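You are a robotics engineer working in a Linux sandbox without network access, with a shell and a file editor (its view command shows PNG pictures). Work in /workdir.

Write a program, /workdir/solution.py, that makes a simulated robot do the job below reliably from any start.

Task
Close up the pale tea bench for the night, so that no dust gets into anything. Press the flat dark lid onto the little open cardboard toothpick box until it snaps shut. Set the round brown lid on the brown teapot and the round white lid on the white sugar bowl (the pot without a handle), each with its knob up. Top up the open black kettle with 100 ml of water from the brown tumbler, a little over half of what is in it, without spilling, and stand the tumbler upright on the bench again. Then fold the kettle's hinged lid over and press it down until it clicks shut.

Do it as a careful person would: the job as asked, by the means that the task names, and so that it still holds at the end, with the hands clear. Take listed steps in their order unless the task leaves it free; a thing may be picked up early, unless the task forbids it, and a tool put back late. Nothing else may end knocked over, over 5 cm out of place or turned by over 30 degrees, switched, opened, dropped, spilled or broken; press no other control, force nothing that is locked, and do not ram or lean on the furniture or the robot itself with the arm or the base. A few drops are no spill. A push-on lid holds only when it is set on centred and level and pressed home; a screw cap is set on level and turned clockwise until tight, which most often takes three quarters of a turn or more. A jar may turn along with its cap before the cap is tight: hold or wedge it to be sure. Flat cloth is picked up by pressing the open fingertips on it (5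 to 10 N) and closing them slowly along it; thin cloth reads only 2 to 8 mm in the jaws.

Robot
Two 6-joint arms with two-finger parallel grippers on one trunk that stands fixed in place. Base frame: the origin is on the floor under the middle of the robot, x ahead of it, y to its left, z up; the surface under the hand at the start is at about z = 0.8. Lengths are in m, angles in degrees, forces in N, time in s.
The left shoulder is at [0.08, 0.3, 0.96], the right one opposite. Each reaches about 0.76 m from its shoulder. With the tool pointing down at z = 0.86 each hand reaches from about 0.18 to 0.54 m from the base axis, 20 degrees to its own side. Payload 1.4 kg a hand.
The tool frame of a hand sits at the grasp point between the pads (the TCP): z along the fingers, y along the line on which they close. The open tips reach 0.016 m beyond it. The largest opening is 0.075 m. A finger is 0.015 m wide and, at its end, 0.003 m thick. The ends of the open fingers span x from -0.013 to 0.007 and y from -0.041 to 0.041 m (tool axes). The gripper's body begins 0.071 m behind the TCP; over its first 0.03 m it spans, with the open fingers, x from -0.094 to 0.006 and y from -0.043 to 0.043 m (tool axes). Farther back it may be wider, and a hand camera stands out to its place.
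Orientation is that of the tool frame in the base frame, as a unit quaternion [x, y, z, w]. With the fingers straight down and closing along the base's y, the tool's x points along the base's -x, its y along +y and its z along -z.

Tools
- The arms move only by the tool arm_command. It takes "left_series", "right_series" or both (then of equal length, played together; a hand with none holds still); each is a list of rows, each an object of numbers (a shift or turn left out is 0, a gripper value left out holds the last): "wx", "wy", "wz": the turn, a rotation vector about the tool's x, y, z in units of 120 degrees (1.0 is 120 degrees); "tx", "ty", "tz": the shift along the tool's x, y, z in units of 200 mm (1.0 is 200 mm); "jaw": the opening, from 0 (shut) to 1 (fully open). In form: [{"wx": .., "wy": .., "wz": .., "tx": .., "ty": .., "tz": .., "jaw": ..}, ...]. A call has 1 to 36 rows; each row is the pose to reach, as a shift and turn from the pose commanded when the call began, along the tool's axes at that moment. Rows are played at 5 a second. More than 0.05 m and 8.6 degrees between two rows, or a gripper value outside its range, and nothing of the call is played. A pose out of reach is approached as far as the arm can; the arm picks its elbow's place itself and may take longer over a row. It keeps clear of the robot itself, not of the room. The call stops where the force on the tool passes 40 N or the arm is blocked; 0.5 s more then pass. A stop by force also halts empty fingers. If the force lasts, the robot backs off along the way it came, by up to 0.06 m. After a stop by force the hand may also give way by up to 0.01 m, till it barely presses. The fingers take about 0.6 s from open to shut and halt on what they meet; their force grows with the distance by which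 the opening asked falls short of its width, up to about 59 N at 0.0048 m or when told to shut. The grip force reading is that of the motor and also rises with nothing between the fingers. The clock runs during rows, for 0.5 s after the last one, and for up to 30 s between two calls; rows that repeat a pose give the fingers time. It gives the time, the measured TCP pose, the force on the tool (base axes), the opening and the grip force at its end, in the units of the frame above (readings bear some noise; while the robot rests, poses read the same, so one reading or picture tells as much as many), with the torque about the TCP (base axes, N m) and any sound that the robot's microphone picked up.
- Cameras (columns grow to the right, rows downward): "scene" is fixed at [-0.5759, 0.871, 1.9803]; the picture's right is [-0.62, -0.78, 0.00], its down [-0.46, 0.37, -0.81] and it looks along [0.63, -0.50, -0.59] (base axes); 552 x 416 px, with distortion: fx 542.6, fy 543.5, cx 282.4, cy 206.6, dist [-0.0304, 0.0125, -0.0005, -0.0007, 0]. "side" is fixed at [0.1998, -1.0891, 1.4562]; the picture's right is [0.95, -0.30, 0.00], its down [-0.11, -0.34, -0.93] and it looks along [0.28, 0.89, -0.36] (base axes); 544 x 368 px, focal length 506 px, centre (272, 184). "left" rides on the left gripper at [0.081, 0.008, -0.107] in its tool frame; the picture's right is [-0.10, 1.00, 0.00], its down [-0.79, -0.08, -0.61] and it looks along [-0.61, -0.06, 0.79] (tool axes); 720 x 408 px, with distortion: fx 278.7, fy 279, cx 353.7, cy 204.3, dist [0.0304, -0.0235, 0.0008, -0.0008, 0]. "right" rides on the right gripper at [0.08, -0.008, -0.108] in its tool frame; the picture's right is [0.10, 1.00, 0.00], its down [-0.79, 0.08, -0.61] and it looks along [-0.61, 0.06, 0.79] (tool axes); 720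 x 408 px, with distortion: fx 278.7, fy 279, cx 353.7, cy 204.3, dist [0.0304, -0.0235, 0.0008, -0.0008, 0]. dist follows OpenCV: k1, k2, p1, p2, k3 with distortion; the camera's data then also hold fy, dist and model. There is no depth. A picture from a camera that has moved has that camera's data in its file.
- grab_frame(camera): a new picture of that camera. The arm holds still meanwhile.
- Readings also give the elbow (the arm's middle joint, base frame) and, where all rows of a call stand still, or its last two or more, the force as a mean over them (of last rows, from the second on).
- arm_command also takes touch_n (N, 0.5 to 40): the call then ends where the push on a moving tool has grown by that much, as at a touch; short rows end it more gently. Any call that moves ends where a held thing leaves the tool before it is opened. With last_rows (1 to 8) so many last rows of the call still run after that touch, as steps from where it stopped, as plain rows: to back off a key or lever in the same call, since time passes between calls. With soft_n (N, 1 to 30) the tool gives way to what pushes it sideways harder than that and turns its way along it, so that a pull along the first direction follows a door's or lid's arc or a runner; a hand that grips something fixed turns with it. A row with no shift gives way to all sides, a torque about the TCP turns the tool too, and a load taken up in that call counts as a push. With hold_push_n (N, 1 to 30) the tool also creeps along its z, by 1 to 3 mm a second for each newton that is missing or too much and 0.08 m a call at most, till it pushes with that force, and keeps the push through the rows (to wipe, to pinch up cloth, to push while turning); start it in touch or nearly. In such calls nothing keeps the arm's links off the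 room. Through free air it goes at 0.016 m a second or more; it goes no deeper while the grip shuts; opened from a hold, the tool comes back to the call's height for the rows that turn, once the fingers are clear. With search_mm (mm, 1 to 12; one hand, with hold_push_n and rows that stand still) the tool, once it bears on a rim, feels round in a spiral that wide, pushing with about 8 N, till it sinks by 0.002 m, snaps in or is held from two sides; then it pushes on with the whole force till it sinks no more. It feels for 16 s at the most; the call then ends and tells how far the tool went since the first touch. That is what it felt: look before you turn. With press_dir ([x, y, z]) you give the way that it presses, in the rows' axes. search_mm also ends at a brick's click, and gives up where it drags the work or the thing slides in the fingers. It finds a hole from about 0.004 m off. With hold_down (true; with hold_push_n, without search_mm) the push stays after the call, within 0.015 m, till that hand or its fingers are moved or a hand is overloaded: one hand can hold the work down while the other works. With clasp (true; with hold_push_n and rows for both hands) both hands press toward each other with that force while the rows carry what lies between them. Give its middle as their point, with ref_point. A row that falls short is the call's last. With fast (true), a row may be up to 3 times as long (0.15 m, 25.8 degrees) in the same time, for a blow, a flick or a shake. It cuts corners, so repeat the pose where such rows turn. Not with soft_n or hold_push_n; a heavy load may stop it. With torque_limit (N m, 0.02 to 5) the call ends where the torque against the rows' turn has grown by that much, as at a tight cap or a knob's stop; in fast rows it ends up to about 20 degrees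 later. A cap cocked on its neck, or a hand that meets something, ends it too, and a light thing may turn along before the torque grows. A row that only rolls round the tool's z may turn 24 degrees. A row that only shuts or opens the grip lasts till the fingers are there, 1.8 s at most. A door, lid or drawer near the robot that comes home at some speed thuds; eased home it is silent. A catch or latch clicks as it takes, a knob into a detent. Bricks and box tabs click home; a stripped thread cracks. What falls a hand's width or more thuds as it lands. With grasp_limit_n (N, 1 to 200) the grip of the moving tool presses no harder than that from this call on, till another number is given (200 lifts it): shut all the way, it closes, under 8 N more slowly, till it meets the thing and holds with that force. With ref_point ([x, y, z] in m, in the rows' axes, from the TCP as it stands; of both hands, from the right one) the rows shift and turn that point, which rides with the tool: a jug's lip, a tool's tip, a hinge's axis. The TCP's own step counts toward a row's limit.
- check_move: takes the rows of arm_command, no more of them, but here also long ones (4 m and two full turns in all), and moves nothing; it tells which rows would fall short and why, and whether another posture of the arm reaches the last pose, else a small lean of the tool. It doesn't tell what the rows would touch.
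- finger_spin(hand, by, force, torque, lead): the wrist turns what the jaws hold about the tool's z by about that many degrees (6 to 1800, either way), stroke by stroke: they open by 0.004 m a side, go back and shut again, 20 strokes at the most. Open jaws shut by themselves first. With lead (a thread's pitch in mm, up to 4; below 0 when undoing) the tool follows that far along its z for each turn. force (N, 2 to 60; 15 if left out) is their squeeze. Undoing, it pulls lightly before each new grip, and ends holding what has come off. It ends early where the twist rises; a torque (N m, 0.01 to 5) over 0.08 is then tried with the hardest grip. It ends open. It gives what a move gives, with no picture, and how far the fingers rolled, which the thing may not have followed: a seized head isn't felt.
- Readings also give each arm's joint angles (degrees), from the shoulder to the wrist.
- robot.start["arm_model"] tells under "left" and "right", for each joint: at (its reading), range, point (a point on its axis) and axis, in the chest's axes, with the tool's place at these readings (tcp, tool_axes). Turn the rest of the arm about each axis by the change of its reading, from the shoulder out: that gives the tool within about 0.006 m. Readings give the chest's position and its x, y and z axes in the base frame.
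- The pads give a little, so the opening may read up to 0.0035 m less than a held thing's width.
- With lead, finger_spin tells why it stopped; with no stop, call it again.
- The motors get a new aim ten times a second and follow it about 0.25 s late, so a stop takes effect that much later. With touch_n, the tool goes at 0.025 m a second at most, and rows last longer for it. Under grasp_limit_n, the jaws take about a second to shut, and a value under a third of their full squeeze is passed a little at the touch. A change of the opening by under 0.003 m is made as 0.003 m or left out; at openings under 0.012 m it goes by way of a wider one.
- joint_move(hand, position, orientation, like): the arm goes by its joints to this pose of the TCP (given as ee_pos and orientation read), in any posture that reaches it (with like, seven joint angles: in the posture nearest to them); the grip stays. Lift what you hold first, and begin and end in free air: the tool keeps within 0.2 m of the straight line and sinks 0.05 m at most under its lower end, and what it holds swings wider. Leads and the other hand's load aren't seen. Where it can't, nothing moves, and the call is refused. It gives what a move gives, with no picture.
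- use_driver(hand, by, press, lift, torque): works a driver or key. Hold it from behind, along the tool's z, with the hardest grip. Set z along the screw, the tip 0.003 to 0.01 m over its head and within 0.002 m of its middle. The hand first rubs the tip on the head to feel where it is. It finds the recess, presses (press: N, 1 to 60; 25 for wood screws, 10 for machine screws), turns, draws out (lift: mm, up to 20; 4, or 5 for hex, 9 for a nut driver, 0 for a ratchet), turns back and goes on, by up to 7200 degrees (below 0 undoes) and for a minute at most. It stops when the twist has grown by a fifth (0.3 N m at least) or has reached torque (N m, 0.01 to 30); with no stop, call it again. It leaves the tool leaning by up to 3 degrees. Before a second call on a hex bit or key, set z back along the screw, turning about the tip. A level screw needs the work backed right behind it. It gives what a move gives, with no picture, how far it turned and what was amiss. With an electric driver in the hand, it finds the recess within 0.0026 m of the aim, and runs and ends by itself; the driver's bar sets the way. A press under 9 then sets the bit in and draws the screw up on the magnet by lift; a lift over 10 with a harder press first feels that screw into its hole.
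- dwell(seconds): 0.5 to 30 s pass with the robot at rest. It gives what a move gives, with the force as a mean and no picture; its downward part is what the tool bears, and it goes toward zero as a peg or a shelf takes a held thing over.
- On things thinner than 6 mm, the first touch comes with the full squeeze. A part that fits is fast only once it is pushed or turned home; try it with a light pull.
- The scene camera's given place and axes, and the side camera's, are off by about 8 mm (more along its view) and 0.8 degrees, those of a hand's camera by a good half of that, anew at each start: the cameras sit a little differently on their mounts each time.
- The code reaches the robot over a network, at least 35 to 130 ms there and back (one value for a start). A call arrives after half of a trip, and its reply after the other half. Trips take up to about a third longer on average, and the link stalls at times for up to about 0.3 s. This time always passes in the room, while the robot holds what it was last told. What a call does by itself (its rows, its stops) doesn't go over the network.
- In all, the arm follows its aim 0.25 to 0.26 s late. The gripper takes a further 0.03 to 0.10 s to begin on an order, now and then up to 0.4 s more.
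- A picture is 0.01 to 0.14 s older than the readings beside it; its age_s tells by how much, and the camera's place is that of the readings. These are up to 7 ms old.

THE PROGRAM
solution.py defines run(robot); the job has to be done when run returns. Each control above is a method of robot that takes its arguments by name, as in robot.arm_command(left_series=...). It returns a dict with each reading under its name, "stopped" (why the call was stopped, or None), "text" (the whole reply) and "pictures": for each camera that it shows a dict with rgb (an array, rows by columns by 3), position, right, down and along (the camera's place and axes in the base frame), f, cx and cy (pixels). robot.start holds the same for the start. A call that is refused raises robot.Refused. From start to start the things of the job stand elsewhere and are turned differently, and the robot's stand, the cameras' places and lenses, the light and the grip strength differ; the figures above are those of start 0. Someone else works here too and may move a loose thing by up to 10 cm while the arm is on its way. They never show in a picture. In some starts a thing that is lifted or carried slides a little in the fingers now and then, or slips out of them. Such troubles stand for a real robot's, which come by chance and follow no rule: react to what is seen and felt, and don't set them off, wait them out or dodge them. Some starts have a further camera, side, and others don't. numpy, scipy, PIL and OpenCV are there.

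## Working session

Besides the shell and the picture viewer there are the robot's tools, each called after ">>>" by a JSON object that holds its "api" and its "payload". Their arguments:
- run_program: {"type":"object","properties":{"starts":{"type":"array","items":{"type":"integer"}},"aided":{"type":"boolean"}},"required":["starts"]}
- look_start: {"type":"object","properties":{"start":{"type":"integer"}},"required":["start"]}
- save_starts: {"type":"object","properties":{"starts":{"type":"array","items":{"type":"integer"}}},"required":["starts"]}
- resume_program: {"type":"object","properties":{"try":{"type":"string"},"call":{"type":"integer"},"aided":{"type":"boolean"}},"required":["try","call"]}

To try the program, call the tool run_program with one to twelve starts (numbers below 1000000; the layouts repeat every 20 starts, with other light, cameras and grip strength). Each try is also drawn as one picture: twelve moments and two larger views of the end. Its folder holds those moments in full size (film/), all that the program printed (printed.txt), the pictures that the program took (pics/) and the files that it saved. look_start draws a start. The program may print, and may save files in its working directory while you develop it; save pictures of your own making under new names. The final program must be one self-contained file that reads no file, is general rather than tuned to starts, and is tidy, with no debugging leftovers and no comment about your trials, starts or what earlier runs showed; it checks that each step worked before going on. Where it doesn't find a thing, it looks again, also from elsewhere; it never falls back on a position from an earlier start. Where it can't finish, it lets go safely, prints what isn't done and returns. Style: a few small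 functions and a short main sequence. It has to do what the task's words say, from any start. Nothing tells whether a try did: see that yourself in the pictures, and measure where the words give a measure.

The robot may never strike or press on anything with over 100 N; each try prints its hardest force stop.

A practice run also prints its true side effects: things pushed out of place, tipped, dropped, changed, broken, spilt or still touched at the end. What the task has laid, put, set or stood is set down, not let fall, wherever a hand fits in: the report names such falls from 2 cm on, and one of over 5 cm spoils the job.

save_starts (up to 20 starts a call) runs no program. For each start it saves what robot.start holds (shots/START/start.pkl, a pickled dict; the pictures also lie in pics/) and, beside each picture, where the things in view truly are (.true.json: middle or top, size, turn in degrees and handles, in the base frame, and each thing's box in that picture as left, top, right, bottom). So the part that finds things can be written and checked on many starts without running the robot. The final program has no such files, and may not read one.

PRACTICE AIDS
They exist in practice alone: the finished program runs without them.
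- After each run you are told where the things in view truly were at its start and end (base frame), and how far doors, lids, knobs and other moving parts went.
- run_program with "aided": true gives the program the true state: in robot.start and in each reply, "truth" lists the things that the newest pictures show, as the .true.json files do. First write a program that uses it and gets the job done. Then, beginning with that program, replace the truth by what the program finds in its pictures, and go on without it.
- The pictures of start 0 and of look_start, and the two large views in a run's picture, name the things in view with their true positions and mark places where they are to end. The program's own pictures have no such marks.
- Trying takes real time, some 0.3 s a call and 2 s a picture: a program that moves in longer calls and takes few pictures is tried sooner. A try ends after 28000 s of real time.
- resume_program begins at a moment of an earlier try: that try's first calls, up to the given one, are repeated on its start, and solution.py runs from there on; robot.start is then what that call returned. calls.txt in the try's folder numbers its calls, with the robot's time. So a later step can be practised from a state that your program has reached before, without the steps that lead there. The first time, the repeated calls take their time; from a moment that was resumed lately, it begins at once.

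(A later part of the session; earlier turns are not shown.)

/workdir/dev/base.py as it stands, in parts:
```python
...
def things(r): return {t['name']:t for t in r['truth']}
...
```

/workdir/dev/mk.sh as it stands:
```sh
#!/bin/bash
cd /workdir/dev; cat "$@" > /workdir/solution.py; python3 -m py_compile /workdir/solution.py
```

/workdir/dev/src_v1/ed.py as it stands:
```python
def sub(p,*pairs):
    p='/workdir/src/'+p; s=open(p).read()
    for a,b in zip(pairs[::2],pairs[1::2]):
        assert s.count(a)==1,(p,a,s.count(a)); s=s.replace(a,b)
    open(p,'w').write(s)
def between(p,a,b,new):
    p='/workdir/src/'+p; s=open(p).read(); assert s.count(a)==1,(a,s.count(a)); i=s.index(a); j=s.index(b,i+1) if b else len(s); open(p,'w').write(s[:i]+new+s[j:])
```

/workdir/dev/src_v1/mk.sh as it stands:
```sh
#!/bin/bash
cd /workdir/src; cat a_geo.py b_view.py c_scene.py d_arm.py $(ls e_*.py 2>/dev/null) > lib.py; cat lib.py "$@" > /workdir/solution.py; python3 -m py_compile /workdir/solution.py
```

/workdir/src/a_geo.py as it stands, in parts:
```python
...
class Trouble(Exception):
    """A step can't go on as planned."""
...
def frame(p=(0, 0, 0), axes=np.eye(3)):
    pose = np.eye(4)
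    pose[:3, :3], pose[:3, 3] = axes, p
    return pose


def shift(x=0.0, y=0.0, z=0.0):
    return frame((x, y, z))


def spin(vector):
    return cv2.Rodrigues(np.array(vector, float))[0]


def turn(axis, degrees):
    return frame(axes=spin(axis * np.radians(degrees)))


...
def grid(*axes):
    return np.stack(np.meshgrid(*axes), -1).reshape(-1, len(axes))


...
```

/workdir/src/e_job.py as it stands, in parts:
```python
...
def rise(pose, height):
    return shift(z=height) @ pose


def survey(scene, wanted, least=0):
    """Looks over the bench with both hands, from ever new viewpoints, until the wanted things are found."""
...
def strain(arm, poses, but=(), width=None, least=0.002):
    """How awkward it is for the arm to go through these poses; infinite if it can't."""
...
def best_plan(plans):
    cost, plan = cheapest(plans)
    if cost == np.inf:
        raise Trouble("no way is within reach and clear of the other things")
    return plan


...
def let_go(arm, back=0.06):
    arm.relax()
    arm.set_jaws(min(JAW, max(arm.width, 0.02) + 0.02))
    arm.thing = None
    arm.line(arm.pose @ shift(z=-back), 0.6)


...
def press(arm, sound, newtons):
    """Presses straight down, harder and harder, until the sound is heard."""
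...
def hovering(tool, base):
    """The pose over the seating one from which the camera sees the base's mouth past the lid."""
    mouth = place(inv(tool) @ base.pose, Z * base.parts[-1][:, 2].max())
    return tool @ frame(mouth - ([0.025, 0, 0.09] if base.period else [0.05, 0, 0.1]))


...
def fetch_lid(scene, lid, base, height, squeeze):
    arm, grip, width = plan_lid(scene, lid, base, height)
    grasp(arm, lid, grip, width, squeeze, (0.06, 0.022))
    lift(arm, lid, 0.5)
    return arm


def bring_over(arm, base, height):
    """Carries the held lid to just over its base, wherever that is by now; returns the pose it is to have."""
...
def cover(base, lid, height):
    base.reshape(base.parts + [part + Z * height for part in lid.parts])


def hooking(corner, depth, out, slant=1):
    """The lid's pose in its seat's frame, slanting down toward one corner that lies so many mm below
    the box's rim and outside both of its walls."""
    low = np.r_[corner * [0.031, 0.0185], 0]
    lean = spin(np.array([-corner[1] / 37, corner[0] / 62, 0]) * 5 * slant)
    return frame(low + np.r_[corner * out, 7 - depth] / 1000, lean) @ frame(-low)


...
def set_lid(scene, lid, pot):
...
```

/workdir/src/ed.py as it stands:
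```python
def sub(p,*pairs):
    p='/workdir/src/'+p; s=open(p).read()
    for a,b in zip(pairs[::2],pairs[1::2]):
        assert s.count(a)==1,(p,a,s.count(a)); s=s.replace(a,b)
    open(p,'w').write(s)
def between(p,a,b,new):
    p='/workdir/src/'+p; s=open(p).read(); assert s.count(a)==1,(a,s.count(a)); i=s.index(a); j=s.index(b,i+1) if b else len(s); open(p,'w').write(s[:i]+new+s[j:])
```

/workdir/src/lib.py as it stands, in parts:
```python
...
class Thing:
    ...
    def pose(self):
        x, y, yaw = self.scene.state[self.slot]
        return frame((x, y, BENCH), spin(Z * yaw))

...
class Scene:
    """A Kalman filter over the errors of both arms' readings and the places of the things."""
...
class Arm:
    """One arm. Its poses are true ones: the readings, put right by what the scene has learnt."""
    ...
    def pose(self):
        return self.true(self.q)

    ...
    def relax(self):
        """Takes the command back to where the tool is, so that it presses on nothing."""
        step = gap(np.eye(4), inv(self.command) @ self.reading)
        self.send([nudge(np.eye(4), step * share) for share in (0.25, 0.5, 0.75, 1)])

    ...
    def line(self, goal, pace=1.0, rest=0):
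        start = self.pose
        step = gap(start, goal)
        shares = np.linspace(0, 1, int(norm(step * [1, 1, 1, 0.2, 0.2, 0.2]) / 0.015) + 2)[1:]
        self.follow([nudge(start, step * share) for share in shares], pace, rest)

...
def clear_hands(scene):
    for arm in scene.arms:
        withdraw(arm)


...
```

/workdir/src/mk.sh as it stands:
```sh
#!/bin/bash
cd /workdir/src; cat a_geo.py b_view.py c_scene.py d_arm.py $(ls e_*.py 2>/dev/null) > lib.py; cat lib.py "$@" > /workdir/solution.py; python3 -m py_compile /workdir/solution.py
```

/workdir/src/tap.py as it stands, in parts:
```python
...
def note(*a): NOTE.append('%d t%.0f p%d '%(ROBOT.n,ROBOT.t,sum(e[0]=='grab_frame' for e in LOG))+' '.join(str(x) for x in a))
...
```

```bash
cd /workdir/src; cat e_job.py
```

```text
# ---------------------------------------------------------------- finding, picking up and setting down

VIEWPOINTS = [(40, 0.24, 0.24, 20), (25, 0.27, 0.32, 25), (22, 0.28, 0.26, 52), (5, 0.22, 0.22, 15), (55, 0.27, 0.2, 10),
              (-10, 0.25, 0.25, 15), (45, 0.3, 0.3, 45), (20, 0.28, 0.2, 0), (5, 0.32, 0.3, 45)]


def rise(pose, height):
    return shift(z=height) @ pose


def survey(scene, wanted, least=0):
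    """Looks over the bench with both hands, from ever new viewpoints, until the wanted things are found."""
    for count, (heading, radius, height, lean) in enumerate(VIEWPOINTS):
        if count >= least and all(thing.sure for thing in wanted):
            break
        for arm in scene.arms:
            with suppress(Trouble):
                arm.go(arm.around(-heading * np.sign(arm.pivots[0, 1]), radius, BENCH + height, lean))
                scene.look(arm)
                if heading > 30:
                    arm.park()
    for arm in scene.arms:
        arm.park()
    missing = [thing.name for thing in wanted if not thing.sure]
    if missing:
        raise Trouble("can't find the " + " or the ".join(missing))


def strain(arm, poses, but=(), width=None, least=0.002):
    """How awkward it is for the arm to go through these poses; infinite if it can't."""
    postures = [arm.solve(arm.around(arm.heading(poses[0][:3, 3]), 0.35, BENCH + 0.1, 20), arm.zero)]
    for pose in poses:
        postures.append(arm.solve(pose, postures[-1]))
        if postures[-1] is None:
            return np.inf
    postures = np.array(postures[1:])
    room = arm.clearance(postures, but, width, landing=True)
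    margin = np.degrees(np.minimum(postures - arm.limits[:, 0], arm.limits[:, 1] - postures).min(0))
    cramp = (np.maximum(0, 1 - margin / [20, 20, 52, 10, 30, 15]) ** 2) @ [6, 6, 30, 6, 6, 6]
    twist = norm((postures[0] - arm.limits.mean(1))[4:] * [1, 0.5]) ** 2
    return cramp + twist + 8 * max(0, 1 - room / 0.025) ** 2 if room > least else np.inf


def cheapest(plans):
    return min(plans, key=lambda plan: plan[0])


def best_plan(plans):
    cost, plan = cheapest(plans)
    if cost == np.inf:
        raise Trouble("no way is within reach and clear of the other things")
    return plan


def confirm(arm, thing, leeway=0.015):
    """Looks at a thing; tells whether it is still where it was thought to be."""
    before = thing.pose
    return arm.scene.look(arm, thing) and norm(gap(before, thing.pose) * [1, 1, 1, 0.05, 0.05, 0.05]) < leeway


def grasp(arm, thing, grip, width, squeeze, backs):
    """Closes the fingers at a pose in the thing's frame, and looks again from these distances on the way."""
    arm.set_jaws(min(JAW, width + 0.024))
    start = thing.pose @ grip @ shift(z=-backs[0])
    arm.go(start)
    for back, leeway in zip(backs, (0.015, 0.006)):
        arm.settle(thing.pose @ grip @ shift(z=-back), 3, tries=3)
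        if not confirm(arm, thing, leeway):
            arm.line(start)
            raise Trouble(f"the {thing.name} isn't where it was")
    close_on(arm, thing, grip, width, squeeze)


def close_on(arm, thing, grip, width, squeeze):
    arm.line(thing.pose @ grip, 0.5, rest=1)
    arm.settle(thing.pose @ grip, 1.2, 2)
    arm.set_jaws(0, grasp_limit_n=squeeze)
    if abs(arm.width - width) > 0.004:
        let_go(arm)
        raise Trouble(f"the fingers missed the {thing.name}")


def lift(arm, thing, weight):
    """Takes up what the fingers have closed on."""
    pose = arm.pose
    arm.thing, arm.held = thing, inv(pose) @ thing.pose
    thing.stands = thing.loose = False
    arm.bear(Z * weight)
    arm.line(rise(pose, 0.03), 0.5)


def backdrop(view, arm, pose):
    """Blinds the view to the things that lie behind the held one; returns how much of its outline is left."""
    view.pose = pose @ arm.mount
    view.free = view.unladen * (1 - view.paint([part for thing in arm.scene.standing() for part in thing.solids()], 3))
    view.pose = arm.mount
    outline = view.project(view.outline(arm.load)[0])
    return view.read(view.free, outline).sum() / (1 + view.read(view.unladen, outline).sum())


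def check_hold(arm):
    """Sees how the held thing sits in the fingers now; tells whether the picture has made that clear."""
    if arm.width < 0.006:
        raise Trouble(f"the {arm.thing.name} has slipped out")
    view, thing = arm.picture(), arm.thing
    if backdrop(view, arm, arm.pose) < 0.65:
        return False
    fit = Fit(view, arm.load, thing.cue, thing.rough, np.eye(4), spread(0.7, 0.7), reaches=(4, 3, 3))
    if fit.quality < 0.9 or fit.strain > 2.5:
        prior = np.diag(np.r_[np.array([4, 1, 4]) / 1000, np.radians([3, 8, 3])] ** 2)
        slid = max((Fit(view, arm.load, thing.cue, thing.rough, np.eye(4), prior, np.r_[x, 0, z, 0, pitch, 0], (10, 8, 6, 4, 3, 3))
                    for x, z, pitch in grid([0, -0.006, 0.006], [0, -0.006, 0.006], [0, -0.2, 0.2])), key=lambda fit: fit.quality)
        fit = slid if slid.quality > fit.quality + 0.1 or fit.strain > 2.5 else fit
    clear = fit.good(0.6, 0.25)
    if clear:
        arm.held = fit.pose @ arm.held
    return clear


def inspect(arm):
    """Holds the load up before bare bench to see how it sits."""
    view = arm.picture()
    poses = [arm.around(heading, radius, BENCH + height, lean)
             for heading, radius, height, lean in grid(np.arange(-45, 46, 15), [0.22, 0.3], [0.07, 0.14, 0.2], [0, -15, 15])]
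    poses.sort(key=lambda pose: norm(gap(arm.pose, pose)[:3]) - 3 * backdrop(view, arm, pose))
    for pose in islice((pose for pose in poses if strain(arm, [pose]) < 4), 0, 9, 3):
        arm.go(pose)
        if check_hold(arm):
            return
    raise Trouble(f"can't see how the {arm.thing.name} sits in the fingers")


def lower(arm, pose):
    """Sets the held thing gently down on a pose from above; returns how far above it has come to rest.
    It never steps back up, since the joints' friction throws the hand about at each reversal."""
    goal = pose @ inv(arm.held)
    above = lambda: arm.pose[2, 3] - goal[2, 3]
    for height in (0.036, 0.027, 0.02, 0.015):
        arm.line(rise(goal, min(height, above())), 0.6, rest=1)
    firm = min(arm.slack, 0) - 0.008
    for _ in range(10):
        aside = above() > 0.0035 and norm(gap(arm.pose, goal)[:2]) > 0.0015
        if above() < -0.003 or arm.slack < firm and not aside:
            break
        arm.line(rise(goal, above() - (0 if aside else 0.005)), 0.4)
    return above()


def let_go(arm, back=0.06):
    arm.relax()
    arm.set_jaws(min(JAW, max(arm.width, 0.02) + 0.02))
    arm.thing = None
    arm.line(arm.pose @ shift(z=-back), 0.6)


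def put_back(arm):
    """Stands the held thing where it came from, or on the nearest free spot."""
    thing = arm.thing
    spots = sorted(grid(*[np.linspace(-0.08, 0.08, 9)] * 2), key=norm)
    poses = (shift(*spot) @ thing.pose for spot in spots)
    fixed = [arm.scene.things["kettle"]]
    pose = next((pose for k, pose in enumerate(poses) if strain(arm, [pose @ inv(arm.held)], [] if k else fixed) < np.inf), thing.pose)
    arm.go(rise(pose @ inv(arm.held), 0.05), 0.6)
    check_hold(arm)
    lower(arm, pose)
    arm.scene.state[thing.slot[:2]] = pose[:2, 3]
    thing.stands = thing.loose = True
    let_go(arm, 0.08)
    arm.scene.look(arm, thing)


def press(arm, sound, newtons):
    """Presses straight down, harder and harder, until the sound is heard."""
    for _ in range(0, newtons, 3):
        if sound not in arm.scene.heard:
            arm.bear(-3 * Z)
    arm.relax()
    return sound in arm.scene.heard


# ---------------------------------------------------------------- the loose lids

def lid_grips(lid):
    """Ways to hold a lid, as (penalty, the tool's pose in the lid's frame, width)."""
    if lid.period:
        return [((lean / 20) ** 2 + 20 * width,
                 shift(z=0.002 + 0.004 * np.sin(np.radians(lean))) @ pointing(yaw, lean) @ shift(-0.001, 0, -0.016), width)
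                for yaw, width in ((0, 0.037), (90, 0.062)) for lean in (15, 28, 40)]
    knob = lid.parts[-1]
    widest = knob[knob[:, 0] == knob[:, 0].max()].mean(0)
    return [((lean / 30) ** 2, shift(z=widest[2]) @ pointing(0, lean) @ shift(z=-0.008), 2 * widest[0] - 0.001)
            for lean in (0, 15, 30, 40, 46, 51, 55)]


def hovering(tool, base):
    """The pose over the seating one from which the camera sees the base's mouth past the lid."""
    mouth = place(inv(tool) @ base.pose, Z * base.parts[-1][:, 2].max())
    return tool @ frame(mouth - ([0.025, 0, 0.09] if base.period else [0.05, 0, 0.1]))


def seatings(arm, lid, base, height, grip, width, least=0.002):
    """The turns in which a lid so held can go on its base, as (cost, its pose in the base's frame)."""
    seats = [shift(z=height) @ turn(Z, angle) for angle in range(0, 360, lid.period or 15)]
    tools = [base.pose @ seat @ grip for seat in seats]
    return [(strain(arm, [tool, hovering(tool, base)], [lid, base], width + 0.015, least), seat) for tool, seat in zip(tools, seats)]


def plan_lid(scene, lid, base, height):
    plans = []
    for arm in scene.arms:
        for penalty, grip, width in lid_grips(lid):
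            grips = [turn(Z, angle) @ grip for angle in range(0, 360, lid.period or 15)]
            cost, grip = cheapest((strain(arm, [lid.pose @ grip, lid.pose @ grip @ shift(z=-0.06)], [lid],
                                          min(JAW, width + 0.024)), grip) for grip in grips)
            if cost < np.inf:
                cost += penalty + cheapest(seatings(arm, lid, base, height, grip, width))[0]
            plans.append((cost, (arm, grip, width)))
    return best_plan(plans)


def fetch_lid(scene, lid, base, height, squeeze):
    arm, grip, width = plan_lid(scene, lid, base, height)
    grasp(arm, lid, grip, width, squeeze, (0.06, 0.022))
    lift(arm, lid, 0.5)
    return arm


def bring_over(arm, base, height):
    """Carries the held lid to just over its base, wherever that is by now; returns the pose it is to have."""
    planned, checked = base.pose, False
    for _ in range(6):
        least = 0.002 if norm(gap(planned, base.pose)[:3]) < 0.015 else 0.012
        seat = best_plan(seatings(arm, arm.thing, base, height, inv(arm.held), arm.width, least))
        goal, before = hovering(base.pose @ seat @ inv(arm.held), base), base.pose
        arm.go(goal)
        arm.settle(goal, 3, tries=3)
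        if not confirm(arm, base):
            if norm(gap(before, base.pose)) < 0.01:
                base.sure = False
                survey(arm.scene, [base])
            checked = False
        elif check_hold(arm) or checked:
            return base.pose @ seat
        else:
            inspect(arm)
            checked = True
    raise Trouble(f"can't get a clear look at the {base.name}")


def cover(base, lid, height):
    base.reshape(base.parts + [part + Z * height for part in lid.parts])


def hooking(corner, depth, out, slant=1):
    """The lid's pose in its seat's frame, slanting down toward one corner that lies so many mm below
    the box's rim and outside both of its walls."""
    low = np.r_[corner * [0.031, 0.0185], 0]
    lean = spin(np.array([-corner[1] / 37, corner[0] / 62, 0]) * 5 * slant)
    return frame(low + np.r_[corner * out, 7 - depth] / 1000, lean) @ frame(-low)


HOOK = [(-20, 20), (-12, 13), (-5, 8), (1, 5.5), (7, 5), (8, 1), (8, -2.5), (8, -2.5), (7.5, -2.5, 0), (7.5, -2.5, 0)]


def hook_on(arm, box, seat):
    """Lays the held lid on the box with one corner first. The walls beside it catch the box and draw it into line."""
    way = lambda corner: [seat @ hooking(corner, *stop) @ inv(arm.held) for stop in HOOK]
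    for tool in best_plan((strain(arm, way(corner)[::3], [box]), way(corner)) for corner in grid([-1, 1], [-1, 1])):
        arm.line(tool, 0.3, rest=1)
    arm.scene.state[box.slot[:2]] = (arm.pose @ arm.held)[:2, 3]
    return (arm.pose @ arm.held)[2, 3] - seat[2, 3]


def shut_box(scene, lid, box):
    arm = fetch_lid(scene, lid, box, 0.013, 25)
    for _ in range(4):
        hook_on(arm, box, bring_over(arm, box, 0.013))
        for newtons in (24, 33):
            if press(arm, "snap", newtons):
                let_go(arm)
                return cover(box, lid, 0.013)
            pressed = arm.pose
            arm.line(rise(pressed, 0.02), 0.3)
            arm.line(hovering(pressed, box), 0.3)
            if scene.look(arm, box):
                break
            arm.line(rise(pressed, 0.02), 0.3)
            arm.line(pressed, 0.3)
    raise Trouble("the box's lid doesn't snap on")


def set_lid(scene, lid, pot):
    height = {"teapot": 0.087, "sugar bowl": 0.058}[pot.name]
    arm = fetch_lid(scene, lid, pot, height, 30)
    for _ in range(3):
        pose = bring_over(arm, pot, height)
        if abs(lower(arm, pose)) < 0.0035:
            let_go(arm)
            return cover(pot, lid, height)
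        arm.line(rise(arm.pose, 0.03))
    raise Trouble(f"the lid doesn't sit on the {pot.name}")
```

```bash
cd /workdir/src; cat e_pour.py tap.py x7.py t30.py t1.py
```

```text
# ---------------------------------------------------------------- pouring

DOSE = 100
LIP = np.array([0, -0.033, 0.13])
TUMBLER_GRIP = shift(z=0.094) @ pointing(0, 70) @ shift(z=-0.007)


def bore(z):
    return 26 + 5.3 * z / 130


def content(level, angle=0.0):
    """The ml in the tumbler, tipped by angle, when the water crosses its axis at level (mm)."""
    z = np.arange(6.05, 130, 0.1)
    cut = np.clip((level - z) / (bore(z) * np.tan(np.radians(angle)) + 0.05), -1, 1)
    return (bore(z) ** 2 * (np.arccos(-cut) + cut * np.sqrt(1 - cut ** 2))).sum() / 1e4


def angle_keeping(ml):
    """The tilt at which the tumbler holds this much, level with its lip."""
    angles = np.arange(89.0, 20, -1)
    return np.interp(ml, [content(130 - bore(130) * np.tan(np.radians(angle)), angle) for angle in angles], angles)


def pouring(kettle, heading, angle):
    """The tumbler's pose with its lip over the kettle. The lip lies to one side of the lower finger, and
    so far in that what creeps back along the wall still drips inside."""
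    back = np.interp(angle, [42, 55, 65], [0.03, 0.006, 0])
    height = np.interp(angle, [42, 55, 65, 78], [0.285, 0.278, 0.264, 0.248])
    lip = kettle.pose @ shift(-0.003, -0.018, height) @ turn(Z, heading) @ shift(y=back)
    return lip @ turn(X, angle) @ frame(-LIP) @ turn(Z, -17)


def mouth_views(arm, tumbler):
    """Poses from which the hand's camera looks down into the tumbler, the steepest first."""
    mouth = place(tumbler.pose, Z * 0.13)
    facing, views = turn(Z, arm.heading(mouth)), []
    for yaw, lean, roll in grid([-30, -15, 0, 15, 30], np.arange(0, 61, 10), [0, -60, 60, -80, 80, -100, 100]):
        turned = facing @ pointing(yaw, lean) @ turn(Z, roll)
        for eye in grid([0, -0.015, -0.03, -0.045], [0, -0.015, 0.015, -0.03, 0.03], [0.11, 0.14]):
            x, y, depth = -place(facing, eye) @ (turned @ arm.mount)[:3, :3]
            if abs(x) < 0.85 * depth and -0.42 * depth < y < (0.1 if abs(x) > 0.7 * depth else -0.3) * depth:
                pose = shift(*mouth + place(facing, eye) - place(turned, arm.mount[:3, 3])) @ turned
                views.append((max(0.2, norm(eye[:2]) / eye[2]) + eye[2] + 0.2 * max(0, -y / depth - 0.2), pose))
    return (pose for _, pose in sorted(views, key=lambda view: view[0]) if strain(arm, [pose]) < 3.5)


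def water_level(view, pose):
    """The height in mm of the water's edge, from its size beside that of the tumbler's mouth; or None."""
    mouth = [lathe((33.3, 130))]
    points, normals = view.outline([place(pose, mouth[0])])
    steps = grid(*[np.linspace(-0.012, 0.012, 25)] * 2, [-0.006, 0, 0.006])
    best = steps[view.contrast(view.project(points + steps[:, None]), normals, "red", 2).argmax()]
    rim = Fit(view, mouth, "red", 0.3, shift(*best) @ pose, spread(5, 0.01), swell=0.01)
    view.free = view.free * view.paint([place(rim.pose, lathe((30.5, 130)))], 0)
    levels = np.arange(10.0, 120)
    rings = [view.outline([place(rim.pose, lathe((bore(level), level)))]) for level in levels]
    level = levels[np.argmax([view.contrast(view.project(points), normals, "water", 2) for points, normals in rings])]
    for _ in range(4):
        edge = Fit(view, [lathe((bore(level), level))], "water", 0.5, rim.pose, np.diag([1e-6, 1e-6, 1e-4, 1e-9, 1e-9, 1e-9]),
                   reaches=(4, 3), swell=0.01)
        level += edge.step[2] * 800
    return level if rim.good(0.7, 0.4) and edge.good(0.6, 0.4) else None


def measure_water(arm, tumbler):
    """The ml in the standing tumbler."""
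    arm.set_jaws(JAW)
    for pose in islice(mouth_views(arm, tumbler), 0, 9, 4):
        arm.go(pose)
        level = water_level(arm.picture(), tumbler.pose)
        if level:
            return content(level)
    tumbler.sure = False
    raise Trouble("can't see the water in the tumbler")


def plan_pour(scene, tumbler, kettle):
    plans = []
    for arm in scene.arms:
        grips = [turn(Z, arm.heading(tumbler.pose[:3, 3]) + aside) for aside in (0, -15, 15, -30, 30)]
        tools = [frame(tumbler.pose[:3, 3]) @ facing @ TUMBLER_GRIP for facing in grips]
        cost, tool = cheapest((strain(arm, [tool, tool @ shift(z=-0.09), rise(tool, 0.22)], [tumbler]), tool) for tool in tools)
        for heading in range(35, 71, 5):
            poses = [pouring(kettle, heading, angle) @ TUMBLER_GRIP for angle in (42, 55, 70, 80)]
            plans.append((cost + strain(arm, poses, [tumbler]) + abs(heading - 50) / 20, (arm, tool, heading)))
    return best_plan(plans)


def pour(arm, kettle, heading, angle):
    """Tips the held tumbler over the kettle, ever more slowly up to the angle, and brings it back upright."""
    tipped = lambda angle: pouring(kettle, heading, angle) @ inv(arm.held)
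    high = rise(arm.pose, 0.19)
    arm.line(high, 0.6)
    arm.line(tipped(42), 0.5)
    try:
        arm.settle(tipped(42), 4, degrees=1, tries=3)
        for short in (26, 20, 13, 9, 6, 3.5, 2, 1, 0.4, 0, 0, 0, 0):
            if short in (26, 9, 2):
                check_hold(arm)
            arm.line(tipped(max(42, angle - short)), 0.3)
    finally:
        if arm.width > 0.006:
            arm.follow([tipped(55), tipped(42)], 0.5)
            arm.line(high, 0.5)


def top_up(scene, tumbler, kettle):
    """Pours until the level has fallen by the dose. Some water lags behind the tilt; each pour tells how much."""
    lag = 8
    for _ in range(4):
        arm = plan_pour(scene, tumbler, kettle)[0]
        scene.water.append(measure_water(arm, tumbler))
        wanted, left = scene.water[0] - DOSE, scene.water[-1]
        if left < wanted + 9:
            return print(f"Poured {scene.water[0] - left:.0f} ml into the kettle.")
        if len(scene.water) > 1:
            lag = np.clip(lag + left - wanted - 3, 0, 25)
        arm, tool, heading = plan_pour(scene, tumbler, kettle)
        scene.state[tumbler.slot[2]] = np.arctan2(tool[1, 2], tool[0, 2])
        grasp(arm, tumbler, TUMBLER_GRIP, 0.065, 50, (0.09, 0.055))
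        lift(arm, tumbler, 3.7 + left / 100)
        scene.look(arm, kettle)
        if not kettle.sure:
            raise Trouble("the kettle isn't where it was")
        pour(arm, kettle, heading, angle_keeping(wanted - lag))
        put_back(arm)
    raise Trouble("too little water comes out")


# ---------------------------------------------------------------- the kettle's lid

def plan_fold(scene, kettle):
    plans = []
    for arm in scene.arms:
        for yaw, lean in grid([60, 75, 90, 105], [70, 80, 88, 95]):
            grip = shift(-0.0746, 0, 0.022) @ pointing(yaw, lean) @ shift(-0.001, 0, -0.007)
            tools = [kettle.pose @ hinge(angle) @ grip for angle in np.linspace(scene.lid_angle, 0, 4)]
            cost = strain(arm, tools + [tools[0] @ shift(z=-0.07)], [kettle], 0.045)
            plans.append((cost + abs(yaw - 90) / 30 + (lean / 60) ** 2, (arm, grip)))
    return best_plan(plans)


def lid_seen(arm, kettle):
    return arm.scene.track(arm.picture(), arm, kettle.detail)


def shut_kettle(scene, kettle):
    """Folds the lid over by its knob and presses it down. If the knob isn't there, the lid may have fallen to."""
    arm, grip = plan_fold(scene, kettle)
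    start = kettle.pose @ hinge(scene.lid_angle) @ grip @ shift(z=-0.07)
    arm.set_jaws(0.048)
    arm.go(start)
    arm.settle(start, 3, tries=3)
    lid_seen(arm, kettle)
    try:
        close_on(arm, kettle, hinge(scene.lid_angle) @ grip, 0.021, 20)
    except Trouble:
        scene.swing_lid(OPEN - scene.lid_angle)
        raise
    arm.follow([kettle.pose @ hinge(angle) @ grip for angle in np.linspace(scene.lid_angle, 0, 12)], 0.35)
    scene.swing_lid(0)
    clicked = press(arm, "click", 24)
    let_go(arm, 0.07)
    if not (clicked and lid_seen(arm, kettle)):
        raise Trouble("the kettle's lid isn't shut")


# ---------------------------------------------------------------- the job

STEPS = [("shut the toothpick box", shut_box, "box lid", "box"),
         ("set the lid on the teapot", set_lid, "teapot lid", "teapot"),
         ("set the lid on the sugar bowl", set_lid, "sugar lid", "sugar bowl"),
         ("top up the kettle", top_up, "tumbler", "kettle"),
         ("shut the kettle", shut_kettle, "kettle")]


def withdraw(arm):
    """Empties the hand and takes it out of the way; what has fallen out of it is to be looked for again."""
    if arm.thing:
        arm.set_jaws(0)
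        if arm.width < 0.006:
            arm.thing.sure, arm.thing.loose, arm.thing = False, True, None
            arm.set_jaws(0.04)
        else:
            with suppress(Trouble):
                arm.line(rise(arm.pose, 0.03), 0.5)
            put_back(arm)
    elif arm.shut:
        let_go(arm)
    arm.park()


def clear_hands(scene):
    for arm in scene.arms:
        withdraw(arm)


def persist(scene, step, *names):
    """Tries a step until it has worked; tells whether it has."""
    things, scene.heard = [scene.things[name] for name in names], ""
    for _ in range(4):
        try:
            clear_hands(scene)
            survey(scene, things)
            step(scene, *things)
            return True
        except Trouble as trouble:
            print("Trouble:", trouble)
    return False


def run(robot):
    scene = Scene()
    for arm in [Arm(robot, scene, side) for side in ("left", "right")]:
        with suppress(Trouble):
            arm.line(shift(-0.02, 0, 0.04) @ arm.pose)
            arm.line(arm.home)
    with suppress(Trouble):
        survey(scene, scene.things.values(), least=3)
    undone = [title for title, *step in STEPS if not persist(scene, *step)]
    persist(scene, clear_hands)
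    print("Not done: " + "; ".join(undone) if undone else "The tea bench is closed up.")


# ---- DEV
import pickle, time, functools
LOG=[]; TRUTH={}; NOTE=[]
np.set_printoptions(precision=1,suppress=True,linewidth=160)
class Tap:
    def __init__(s,robot):
        s.r=robot; s.start=robot.start; s.Refused=robot.Refused; s.n=0; s.t=0; LOG.append(('start',{},robot.start))
    def __getattr__(s,name):
        f=getattr(s.r,name)
        def call(**kw):
            r=f(**kw); s.n+=1; s.t=r.get('time_s',s.t); q=dict(r)
            for t in r.get('truth',[]) or []: TRUTH[t['name']]=t
            if q.get('pictures'): q['pictures']={c:{**p,'rgb':cv2.imencode('.png',p['rgb'])[1]} for c,p in q['pictures'].items()}
            LOG.append((name,kw,q)); return r
        return call
def mm(a,b): return gap(a,b)*np.r_[[1000]*3,[57.3]*3]
def note(*a): NOTE.append('%d t%.0f p%d '%(ROBOT.n,ROBOT.t,sum(e[0]=='grab_frame' for e in LOG))+' '.join(str(x) for x in a))
def spy(name,show):
    f=globals()[name]
    def g(*a,**k):
        h=getattr(a[0],'held',None)
        try: r=f(*a,**k)
        except Trouble as e: note(name,'TROUBLE',e); raise
        note(name,*show(a,r,h)); return r
    globals()[name]=g
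spy('confirm',lambda a,r,h:(a[1].name,r,a[1].pose[:2,3]*1000))
spy('lid_seen',lambda a,r,h:(r,))
spy('close_on',lambda a,r,h:(a[0].side,a[1].name,'w%.1f'%(a[0].width*1000),'lean%.0f'%(180-tilt(a[0].pose)),mm(a[1].pose@a[2],a[0].pose)))
spy('check_hold',lambda a,r,h:(r,mm(h,a[0].held),))
spy('inspect',lambda a,r,h:())
spy('lower',lambda a,r,h:('%.1f'%(r*1000),mm(a[1],a[0].pose@a[0].held),a[0].force))
spy('hook_on',lambda a,r,h:('%.1f'%(r*1000),a[0].force))
spy('press',lambda a,r,h:(r,a[0].scene.heard))
spy('let_go',lambda a,r,h:())
spy('survey',lambda a,r,h:())
spy('measure_water',lambda a,r,h:('%.1f'%r,))
spy('pour',lambda a,r,h:(a[2],'%.1f'%a[3]))
_pic=Arm.picture
def _picture(arm):
    v=_pic(arm); sc=arm.scene
    LOG.append(('mark',{},dict(side=arm.side,state=sc.state.copy(),cov=sc.cov.astype('f4'),q=[a.q for a in sc.arms],w=[a.width for a in sc.arms],lash=[a.lash for a in sc.arms],thing=arm.thing and arm.thing.name,held=arm.held,lid=sc.lid_angle,
        flags={n:(t.stands,t.sure,t.loose,len(t.parts)) for n,t in sc.things.items()})))
    return v
Arm.picture=_picture
_run=run
def run(robot):
    global ROBOT
    ROBOT=Tap(robot)
    try: _run(ROBOT)
    finally: pickle.dump(LOG,open('log.pkl','wb')); open('notes.txt','w').write('\n'.join(NOTE)+'\n')

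def rel():
    l,b=TRUTH['toothpick box lid'],TRUTH['empty toothpick box']; d=(np.array(l['centre'])-b['centre'])*1000; d=spin(-Z*np.radians(b['yaw']))@d
    return '%2.0f %2.0f %2.0f y%2.0f t%d/%d'%(*d,(l['yaw']-b['yaw']+90)%180-90,l['tilt'],b['tilt'])
def _run(robot):
    scene = Scene()
    for arm in [Arm(robot, scene, side) for side in ("left", "right")]:
        arm.line(shift(-0.02, 0, 0.04) @ arm.pose); arm.line(arm.home)
    survey(scene, scene.things.values(), least=3)
    lid,box=scene.things['box lid'],scene.things['box']
    for _ in range(3):
        try:
            clear_hands(scene); survey(scene,[lid,box]); arm=fetch_lid(scene,lid,box,.013,25); bring_over(arm,box,.013); break
        except Trouble as t: note(t)
    rng=np.random.default_rng(5); C=grid([-1,1],[-1,1])[[0,3,1,2]]
    for k in range(12):
        try: seat=bring_over(arm,box,.013)
        except Trouble as t: note(t); break
        err=np.r_[rng.normal(0,1.2,2),rng.normal(0,.7)]; seat=seat@shift(err[0]/1000,err[1]/1000)@turn(Z,err[2]); c=C[k%4]
        tools=[seat@hooking(c,*stop)@inv(arm.held) for stop in HOOK]
        if strain(arm,tools[::3],[box])==np.inf: continue
        log=[]
        for i,t in enumerate(tools):
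            arm.line(t,.3,rest=1)
            if i in(3,4,5,7,9): log.append(rel())
        note('TRIAL',c,err,' | '.join(log),'F%.0f'%arm.force[2],'up%.1f'%(((arm.pose@arm.held)[2,3]-seat[2,3])*1000),scene.heard)
        scene.state[box.slot[:2]]=(arm.pose@arm.held)[:2,3]
        if 'snap' in scene.heard: break
        arm.relax(); p=arm.pose; arm.line(rise(p,.015),.3); arm.line(hovering(p,box),.5)
        if TRUTH['empty toothpick box']['centre'][2]>.815: note('HANG'); break
"full replay of the estimator through logged runs: t30.py run[:start] ..."
from t22 import *
import lib,re,os
from multiprocessing import Pool
def go(arg):
    run,s=arg; L=load(run,s); r=Fake(L[0][2]); sc=Scene(); arms={x:Arm(r,sc,x) for x in('left','right')}; T={t['name']:t for t in r.start.get('truth',[])}
    job={}; f=folder(run,s)[0]+'/notes.txt'
    for l in open(f) if os.path.exists(f) else []:
        m=re.match(r'\d+ t\d+ p(\d+) (confirm (.*) (?:True|False)|check_hold|measure_water|lid_seen)',l)
        if m: job[int(m[1])]=m[3] or m[2]
    p=0; out=[]; E=[]; first={}; shut={}; done=set(); hov=set(); frames=0
    for i,(name,kw,q) in enumerate(L[1:]):
        for t in q.get('truth',[]) or []: T[t['name']]=t
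        if name=='grab_frame': r.frame=q; frames+=1
        elif name=='mark':
            p=frames; a=arms[q['side']]
            for k,(st,su,lo,np_) in q['flags'].items():
                t=sc.things[k]
                if np_>len(t.parts): l,h={'box':('box lid',.013),'teapot':('teapot lid',.087),'sugar bowl':('sugar lid',.058)}[k]; cover(t,sc.things[l],h); sc.things[l].stands=sc.things[l].loose=False
            if q['thing']=='tumbler' or job.get(p) in('measure_water','lid_seen'): break
            if q['thing'] and a.thing is None:
                a.thing=sc.things[q['thing']]; a.held=inv(shut[a.side])@a.thing.pose; a.thing.stands=a.thing.loose=False
            if not q['thing'] and a.thing:
                if q['flags'][a.thing.name][2]: a.thing.loose=True; a.thing.sure=False
                a.thing=None
            j=job.get(p)
            if j=='check_hold':
                ok=check_hold(a); nm=a.thing.name; b=sc.things[B[nm]]; tl=np.array(T[NAMES[nm]]['centre'])
                if job.get(p-1)==b.name and (nm,p//4) not in hov and sum(h[0]==nm for h in hov)<2:
                    hov.add((nm,p//4)); d=a.pose[:2,2]; d=d/(norm(d)+1e-9); R=np.array([[d[0],d[1],0],[-d[1],d[0],0],[0,0,1]])
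                    E.append((nm,R@((place(a.pose@a.held,Z*H[nm])-tl)*1000-np.r_[terr(b,T)[:2],0]),terr(b,T)[2]))
            else:
                seen=sc.look(a,sc.things.get(j))
                if j and not seen: out.append('MISS p%d %s'%(p,j))
                for k,t in sc.things.items():
                    if t.sure: first.setdefault(k,p)
                if p==6: out.append('err6 %.0f'%np.nanmax([norm(terr(t,T)[:2]) for t in sc.standing()]))
            if p>40: break
        elif 'left_ee_pos' in q:
            for a in arms.values():
                a.read(q)
                if kw.get(a.side+'_series',[{}])[0].get('jaw')==0 and a.thing is None: shut[a.side]=a.pose
    return '%s:%s '%arg+''.join(str(min(9,first.get(k,0))) for k in SHAPES)+' '+' '.join(out[:5])+' '+' '.join(nm[0]+str(e) for nm,e,y in E),E
if __name__=='__main__':
    args=[(a.split(':')[0],s) for a in sys.argv[1:] for s in (a.split(':')[1:] or runstarts(a))]
    res=Pool(2).map(go,args)
    if not os.environ.get('Q'): print('\n'.join(r[0] for r in res))
    for nm in B:
        e=np.array([[*e,y] for r in res for n,e,y in r[1] if n==nm])
        if len(e): print(nm,len(e),'mean',e.mean(0),'sd',e.std(0))
from dv import *
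import truth
for s in map(int,sys.argv[1:]) if sys.argv[1:] else runstarts(6):
    t0=time.time(); T0=truth.truth(s); o=[]
    for k,(sc,arm,T) in enumerate(replay(load(6,s))):
        sc.look(arm)
        o.append(''.join('-' if not t.stands else '?' if not t.sure else 'X' if norm(terr(t,T0)[:2])>35 or abs(terr(t,T0)[2])>10 else '.' for t in sc.things.values()))
    print(s,*o,round(time.time()-t0),'s',*[f'{terr(t,T0).round().astype(int)}' if t.stands else t.name+' MISSING' for t in sc.things.values()])
```

```bash
cd /workdir/src; cat > /tmp/p.py <<'EOF'
from ed import *
between('e_job.py','def hooking(','def set_lid(','''def hooking(corner, depth, lengthwise, crosswise, slant=1):
    """The lid's pose in its seat's frame, slanting down toward one corner that lies so many mm below
    the box's rim and outside its two walls."""
    low = np.r_[corner * [0.031, 0.0185], 0]
    lean = spin(np.array([-corner[1] * 7 / 37, corner[0] * 4.5 / 62, 0]) * slant)
    return frame(low + np.r_[corner * [lengthwise, crosswise], 7 - depth] / 1000, lean) @ frame(-low)


HOOK = [(-20, 23, 23), (-12, 15, 15), (-6, 9, 9), (-2, 5, 5.5), (1.5, 1.5, 2.2), (4, -1.2, -0.3), (5, -3, -1.8),
        (6.5, -3, -1.8, 0), (6.5, -3, -1.8, 0)]


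def hook_on(arm, box, seat):
    """Lays the held lid on the box with one corner first. The walls beside it catch the box and draw it into line."""
    way = lambda corner: [seat @ hooking(corner, *stop) @ inv(arm.held) for stop in HOOK]
    for tool in best_plan((strain(arm, way(corner)[::2], [box]), way(corner)) for corner in grid([-1, 1], [-1, 1])):
        arm.line(tool, 0.3, rest=1)
    arm.scene.state[box.slot[:2]] = (arm.pose @ arm.held)[:2, 3]
    return (arm.pose @ arm.held)[2, 3] - seat[2, 3]


def shut_box(scene, lid, box):
    """A box that is wedged in its lid rises with it, so the lid is first lifted only a little and pressed again."""
    arm = fetch_lid(scene, lid, box, 0.013, 25)
    for _ in range(4):
        hook_on(arm, box, bring_over(arm, box, 0.013))
        laid = arm.pose
        for newtons in (24, 30, 36):
            if press(arm, "snap", newtons):
                let_go(arm)
                return cover(box, lid, 0.013)
            arm.line(rise(laid, 0.008), 0.3)
            arm.line(laid, 0.3)
        arm.line(rise(laid, 0.02), 0.3)
    raise Trouble("the box's lid doesn't snap on")


''')
EOF
python3 /tmp/p.py
cat > x7.py <<'EOF'

def rel():
    l,b=TRUTH['toothpick box lid'],TRUTH['empty toothpick box']; d=(np.array(l['centre'])-b['centre'])*1000; d=spin(-Z*np.radians(b['yaw']))@d
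    return '%2.0f %2.0f %2.0f y%2.0f t%d/%d'%(*d,(l['yaw']-b['yaw']+90)%180-90,l['tilt'],b['tilt'])
def _run(robot):
    scene = Scene()
    for arm in [Arm(robot, scene, side) for side in ("left", "right")]:
        arm.line(shift(-0.02, 0, 0.04) @ arm.pose); arm.line(arm.home)
    try: survey(scene, scene.things.values(), least=3)
    except Trouble as t: note(t)
    lid,box=scene.things['box lid'],scene.things['box']
    for _ in range(3):
        try:
            clear_hands(scene); survey(scene,[lid,box]); arm=fetch_lid(scene,lid,box,.013,25); bring_over(arm,box,.013); break
        except Trouble as t: note(t)
    rng=np.random.default_rng(5); C=grid([-1,1],[-1,1])[[0,3,1,2]]
    for k in range(10):
        try: seat=bring_over(arm,box,.013)
        except Trouble as t: note(t); break
        err=np.r_[rng.normal(0,1.0,2),rng.normal(0,.7)]; seat=seat@shift(err[0]/1000,err[1]/1000)@turn(Z,err[2]); c=C[k%4]
        tools=[seat@hooking(c,*stop)@inv(arm.held) for stop in HOOK]
        if strain(arm,tools[::2],[box])==np.inf: continue
        log=[]
        for i,t in enumerate(tools):
            arm.line(t,.3,rest=1)
            if i in(3,4,5,6,8): log.append(rel())
        note('TRIAL',c,err,' | '.join(log),'F%.0f'%arm.force[2],'up%.1f'%(((arm.pose@arm.held)[2,3]-seat[2,3])*1000),scene.heard)
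        scene.state[box.slot[:2]]=(arm.pose@arm.held)[:2,3]
        if 'snap' in scene.heard: break
        arm.relax(); p=arm.pose; arm.line(rise(p,.015),.3); arm.line(hovering(p,box),.5)
        if TRUTH['empty toothpick box']['centre'][2]>.815: note('HANG'); break
EOF
grep -h TRIAL ../runs/02[23]_*/notes.txt | head -40; ls ../runs | tail -30
```

```text
006_start3
006_start4
006_start5
006_start6
006_start7
006_start8
006_start9
007_start2
008_start2
009_start2
010_start2
011_start5
012_start3
013_start12
014_start17
015_start17
016_start0
017_start0
018_start2
019_start2
020_start2
021_start2
022_start2
023_start2
024_start3
024_start4
024_start5
024_start6
025_start4
025_start5Traceback (most recent call last):
  File "/tmp/p.py", line 1, in <module>
    from ed import *
ModuleNotFoundError: No module named 'ed'
grep: ../runs/02[23]_*/notes.txt: No such file or directory
```

```bash
cd /workdir/src; PYTHONPATH=. python3 /tmp/p.py; grep -h "TRIAL\|HANG" ../runs/02[235]_*/notes.txt | cut -c1-200 | head -50; ./mk.sh tap.py x7.py
```

```text
83 t117 p20 TRIAL [-1 -1] [-1.  -1.6 -0.2] 11 12 21 y-1 t8/0 |  6  6 13 y 0 t9/0 |  6  6 12 y 0 t8/0 |  4  6 12 y-2 t7/0 | -2  5 13 y 0 t3/0 F8 up4.7 
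113 t154 p26 TRIAL [1 1] [0.5 1.4 0.1] -9 -7 19 y 0 t9/0 | -8 -6 13 y 0 t9/0 | -7 -6 13 y 0 t9/0 | -6 -5 13 y 1 t9/0 | -6 -3 13 y 0 t2/1 F7 up5.1 
160 t209 p38 TRIAL [-1  1] [ 2.   0.3 -0.9]  3 -5 19 y-1 t9/0 |  1 -1 16 y-1 t10/0 |  1 -1 11 y 0 t10/2 |  0  0 10 y 0 t9/4 |  0  0 11 y 0 t0/0 F6 up3.0 
190 t247 p44 TRIAL [-1 -1] [-1.1  1.9  0.1]  6  5 17 y 1 t9/0 |  6  5 13 y 0 t8/0 |  6  4 13 y-1 t8/0 |  6  4 12 y-1 t7/0 |  2  2 13 y 0 t2/1 F7 up5.1 
222 t286 p51 TRIAL [1 1] [-2.1 -0.1 -0.8] -4 -12 18 y-1 t9/0 | -4 -10 13 y-1 t9/0 | -5 -10 12 y-1 t9/0 | -3 -8 12 y-2 t9/0 | -1 -8 13 y-3 t1/0 F6 up5.2 
271 t345 p63 TRIAL [-1  1] [ 0.7 -0.1 -0.4]  7 -5 20 y-1 t9/0 |  2 -2 14 y-1 t10/0 |  1 -1 11 y 0 t10/1 |  0  0 10 y 0 t9/2 |  1 -1 12 y 0 t1/0 F7 up4.1 
301 t383 p69 TRIAL [-1 -1] [ 0.5  1.  -1.2]  6 -0 18 y-1 t9/1 |  5  2 14 y-1 t7/12 |  3  1 12 y-2 t8/1 |  0  0 10 y 0 t9/1 |  0  0  6 y 1 t0/0 F4 up-1.3 heard: snap
```

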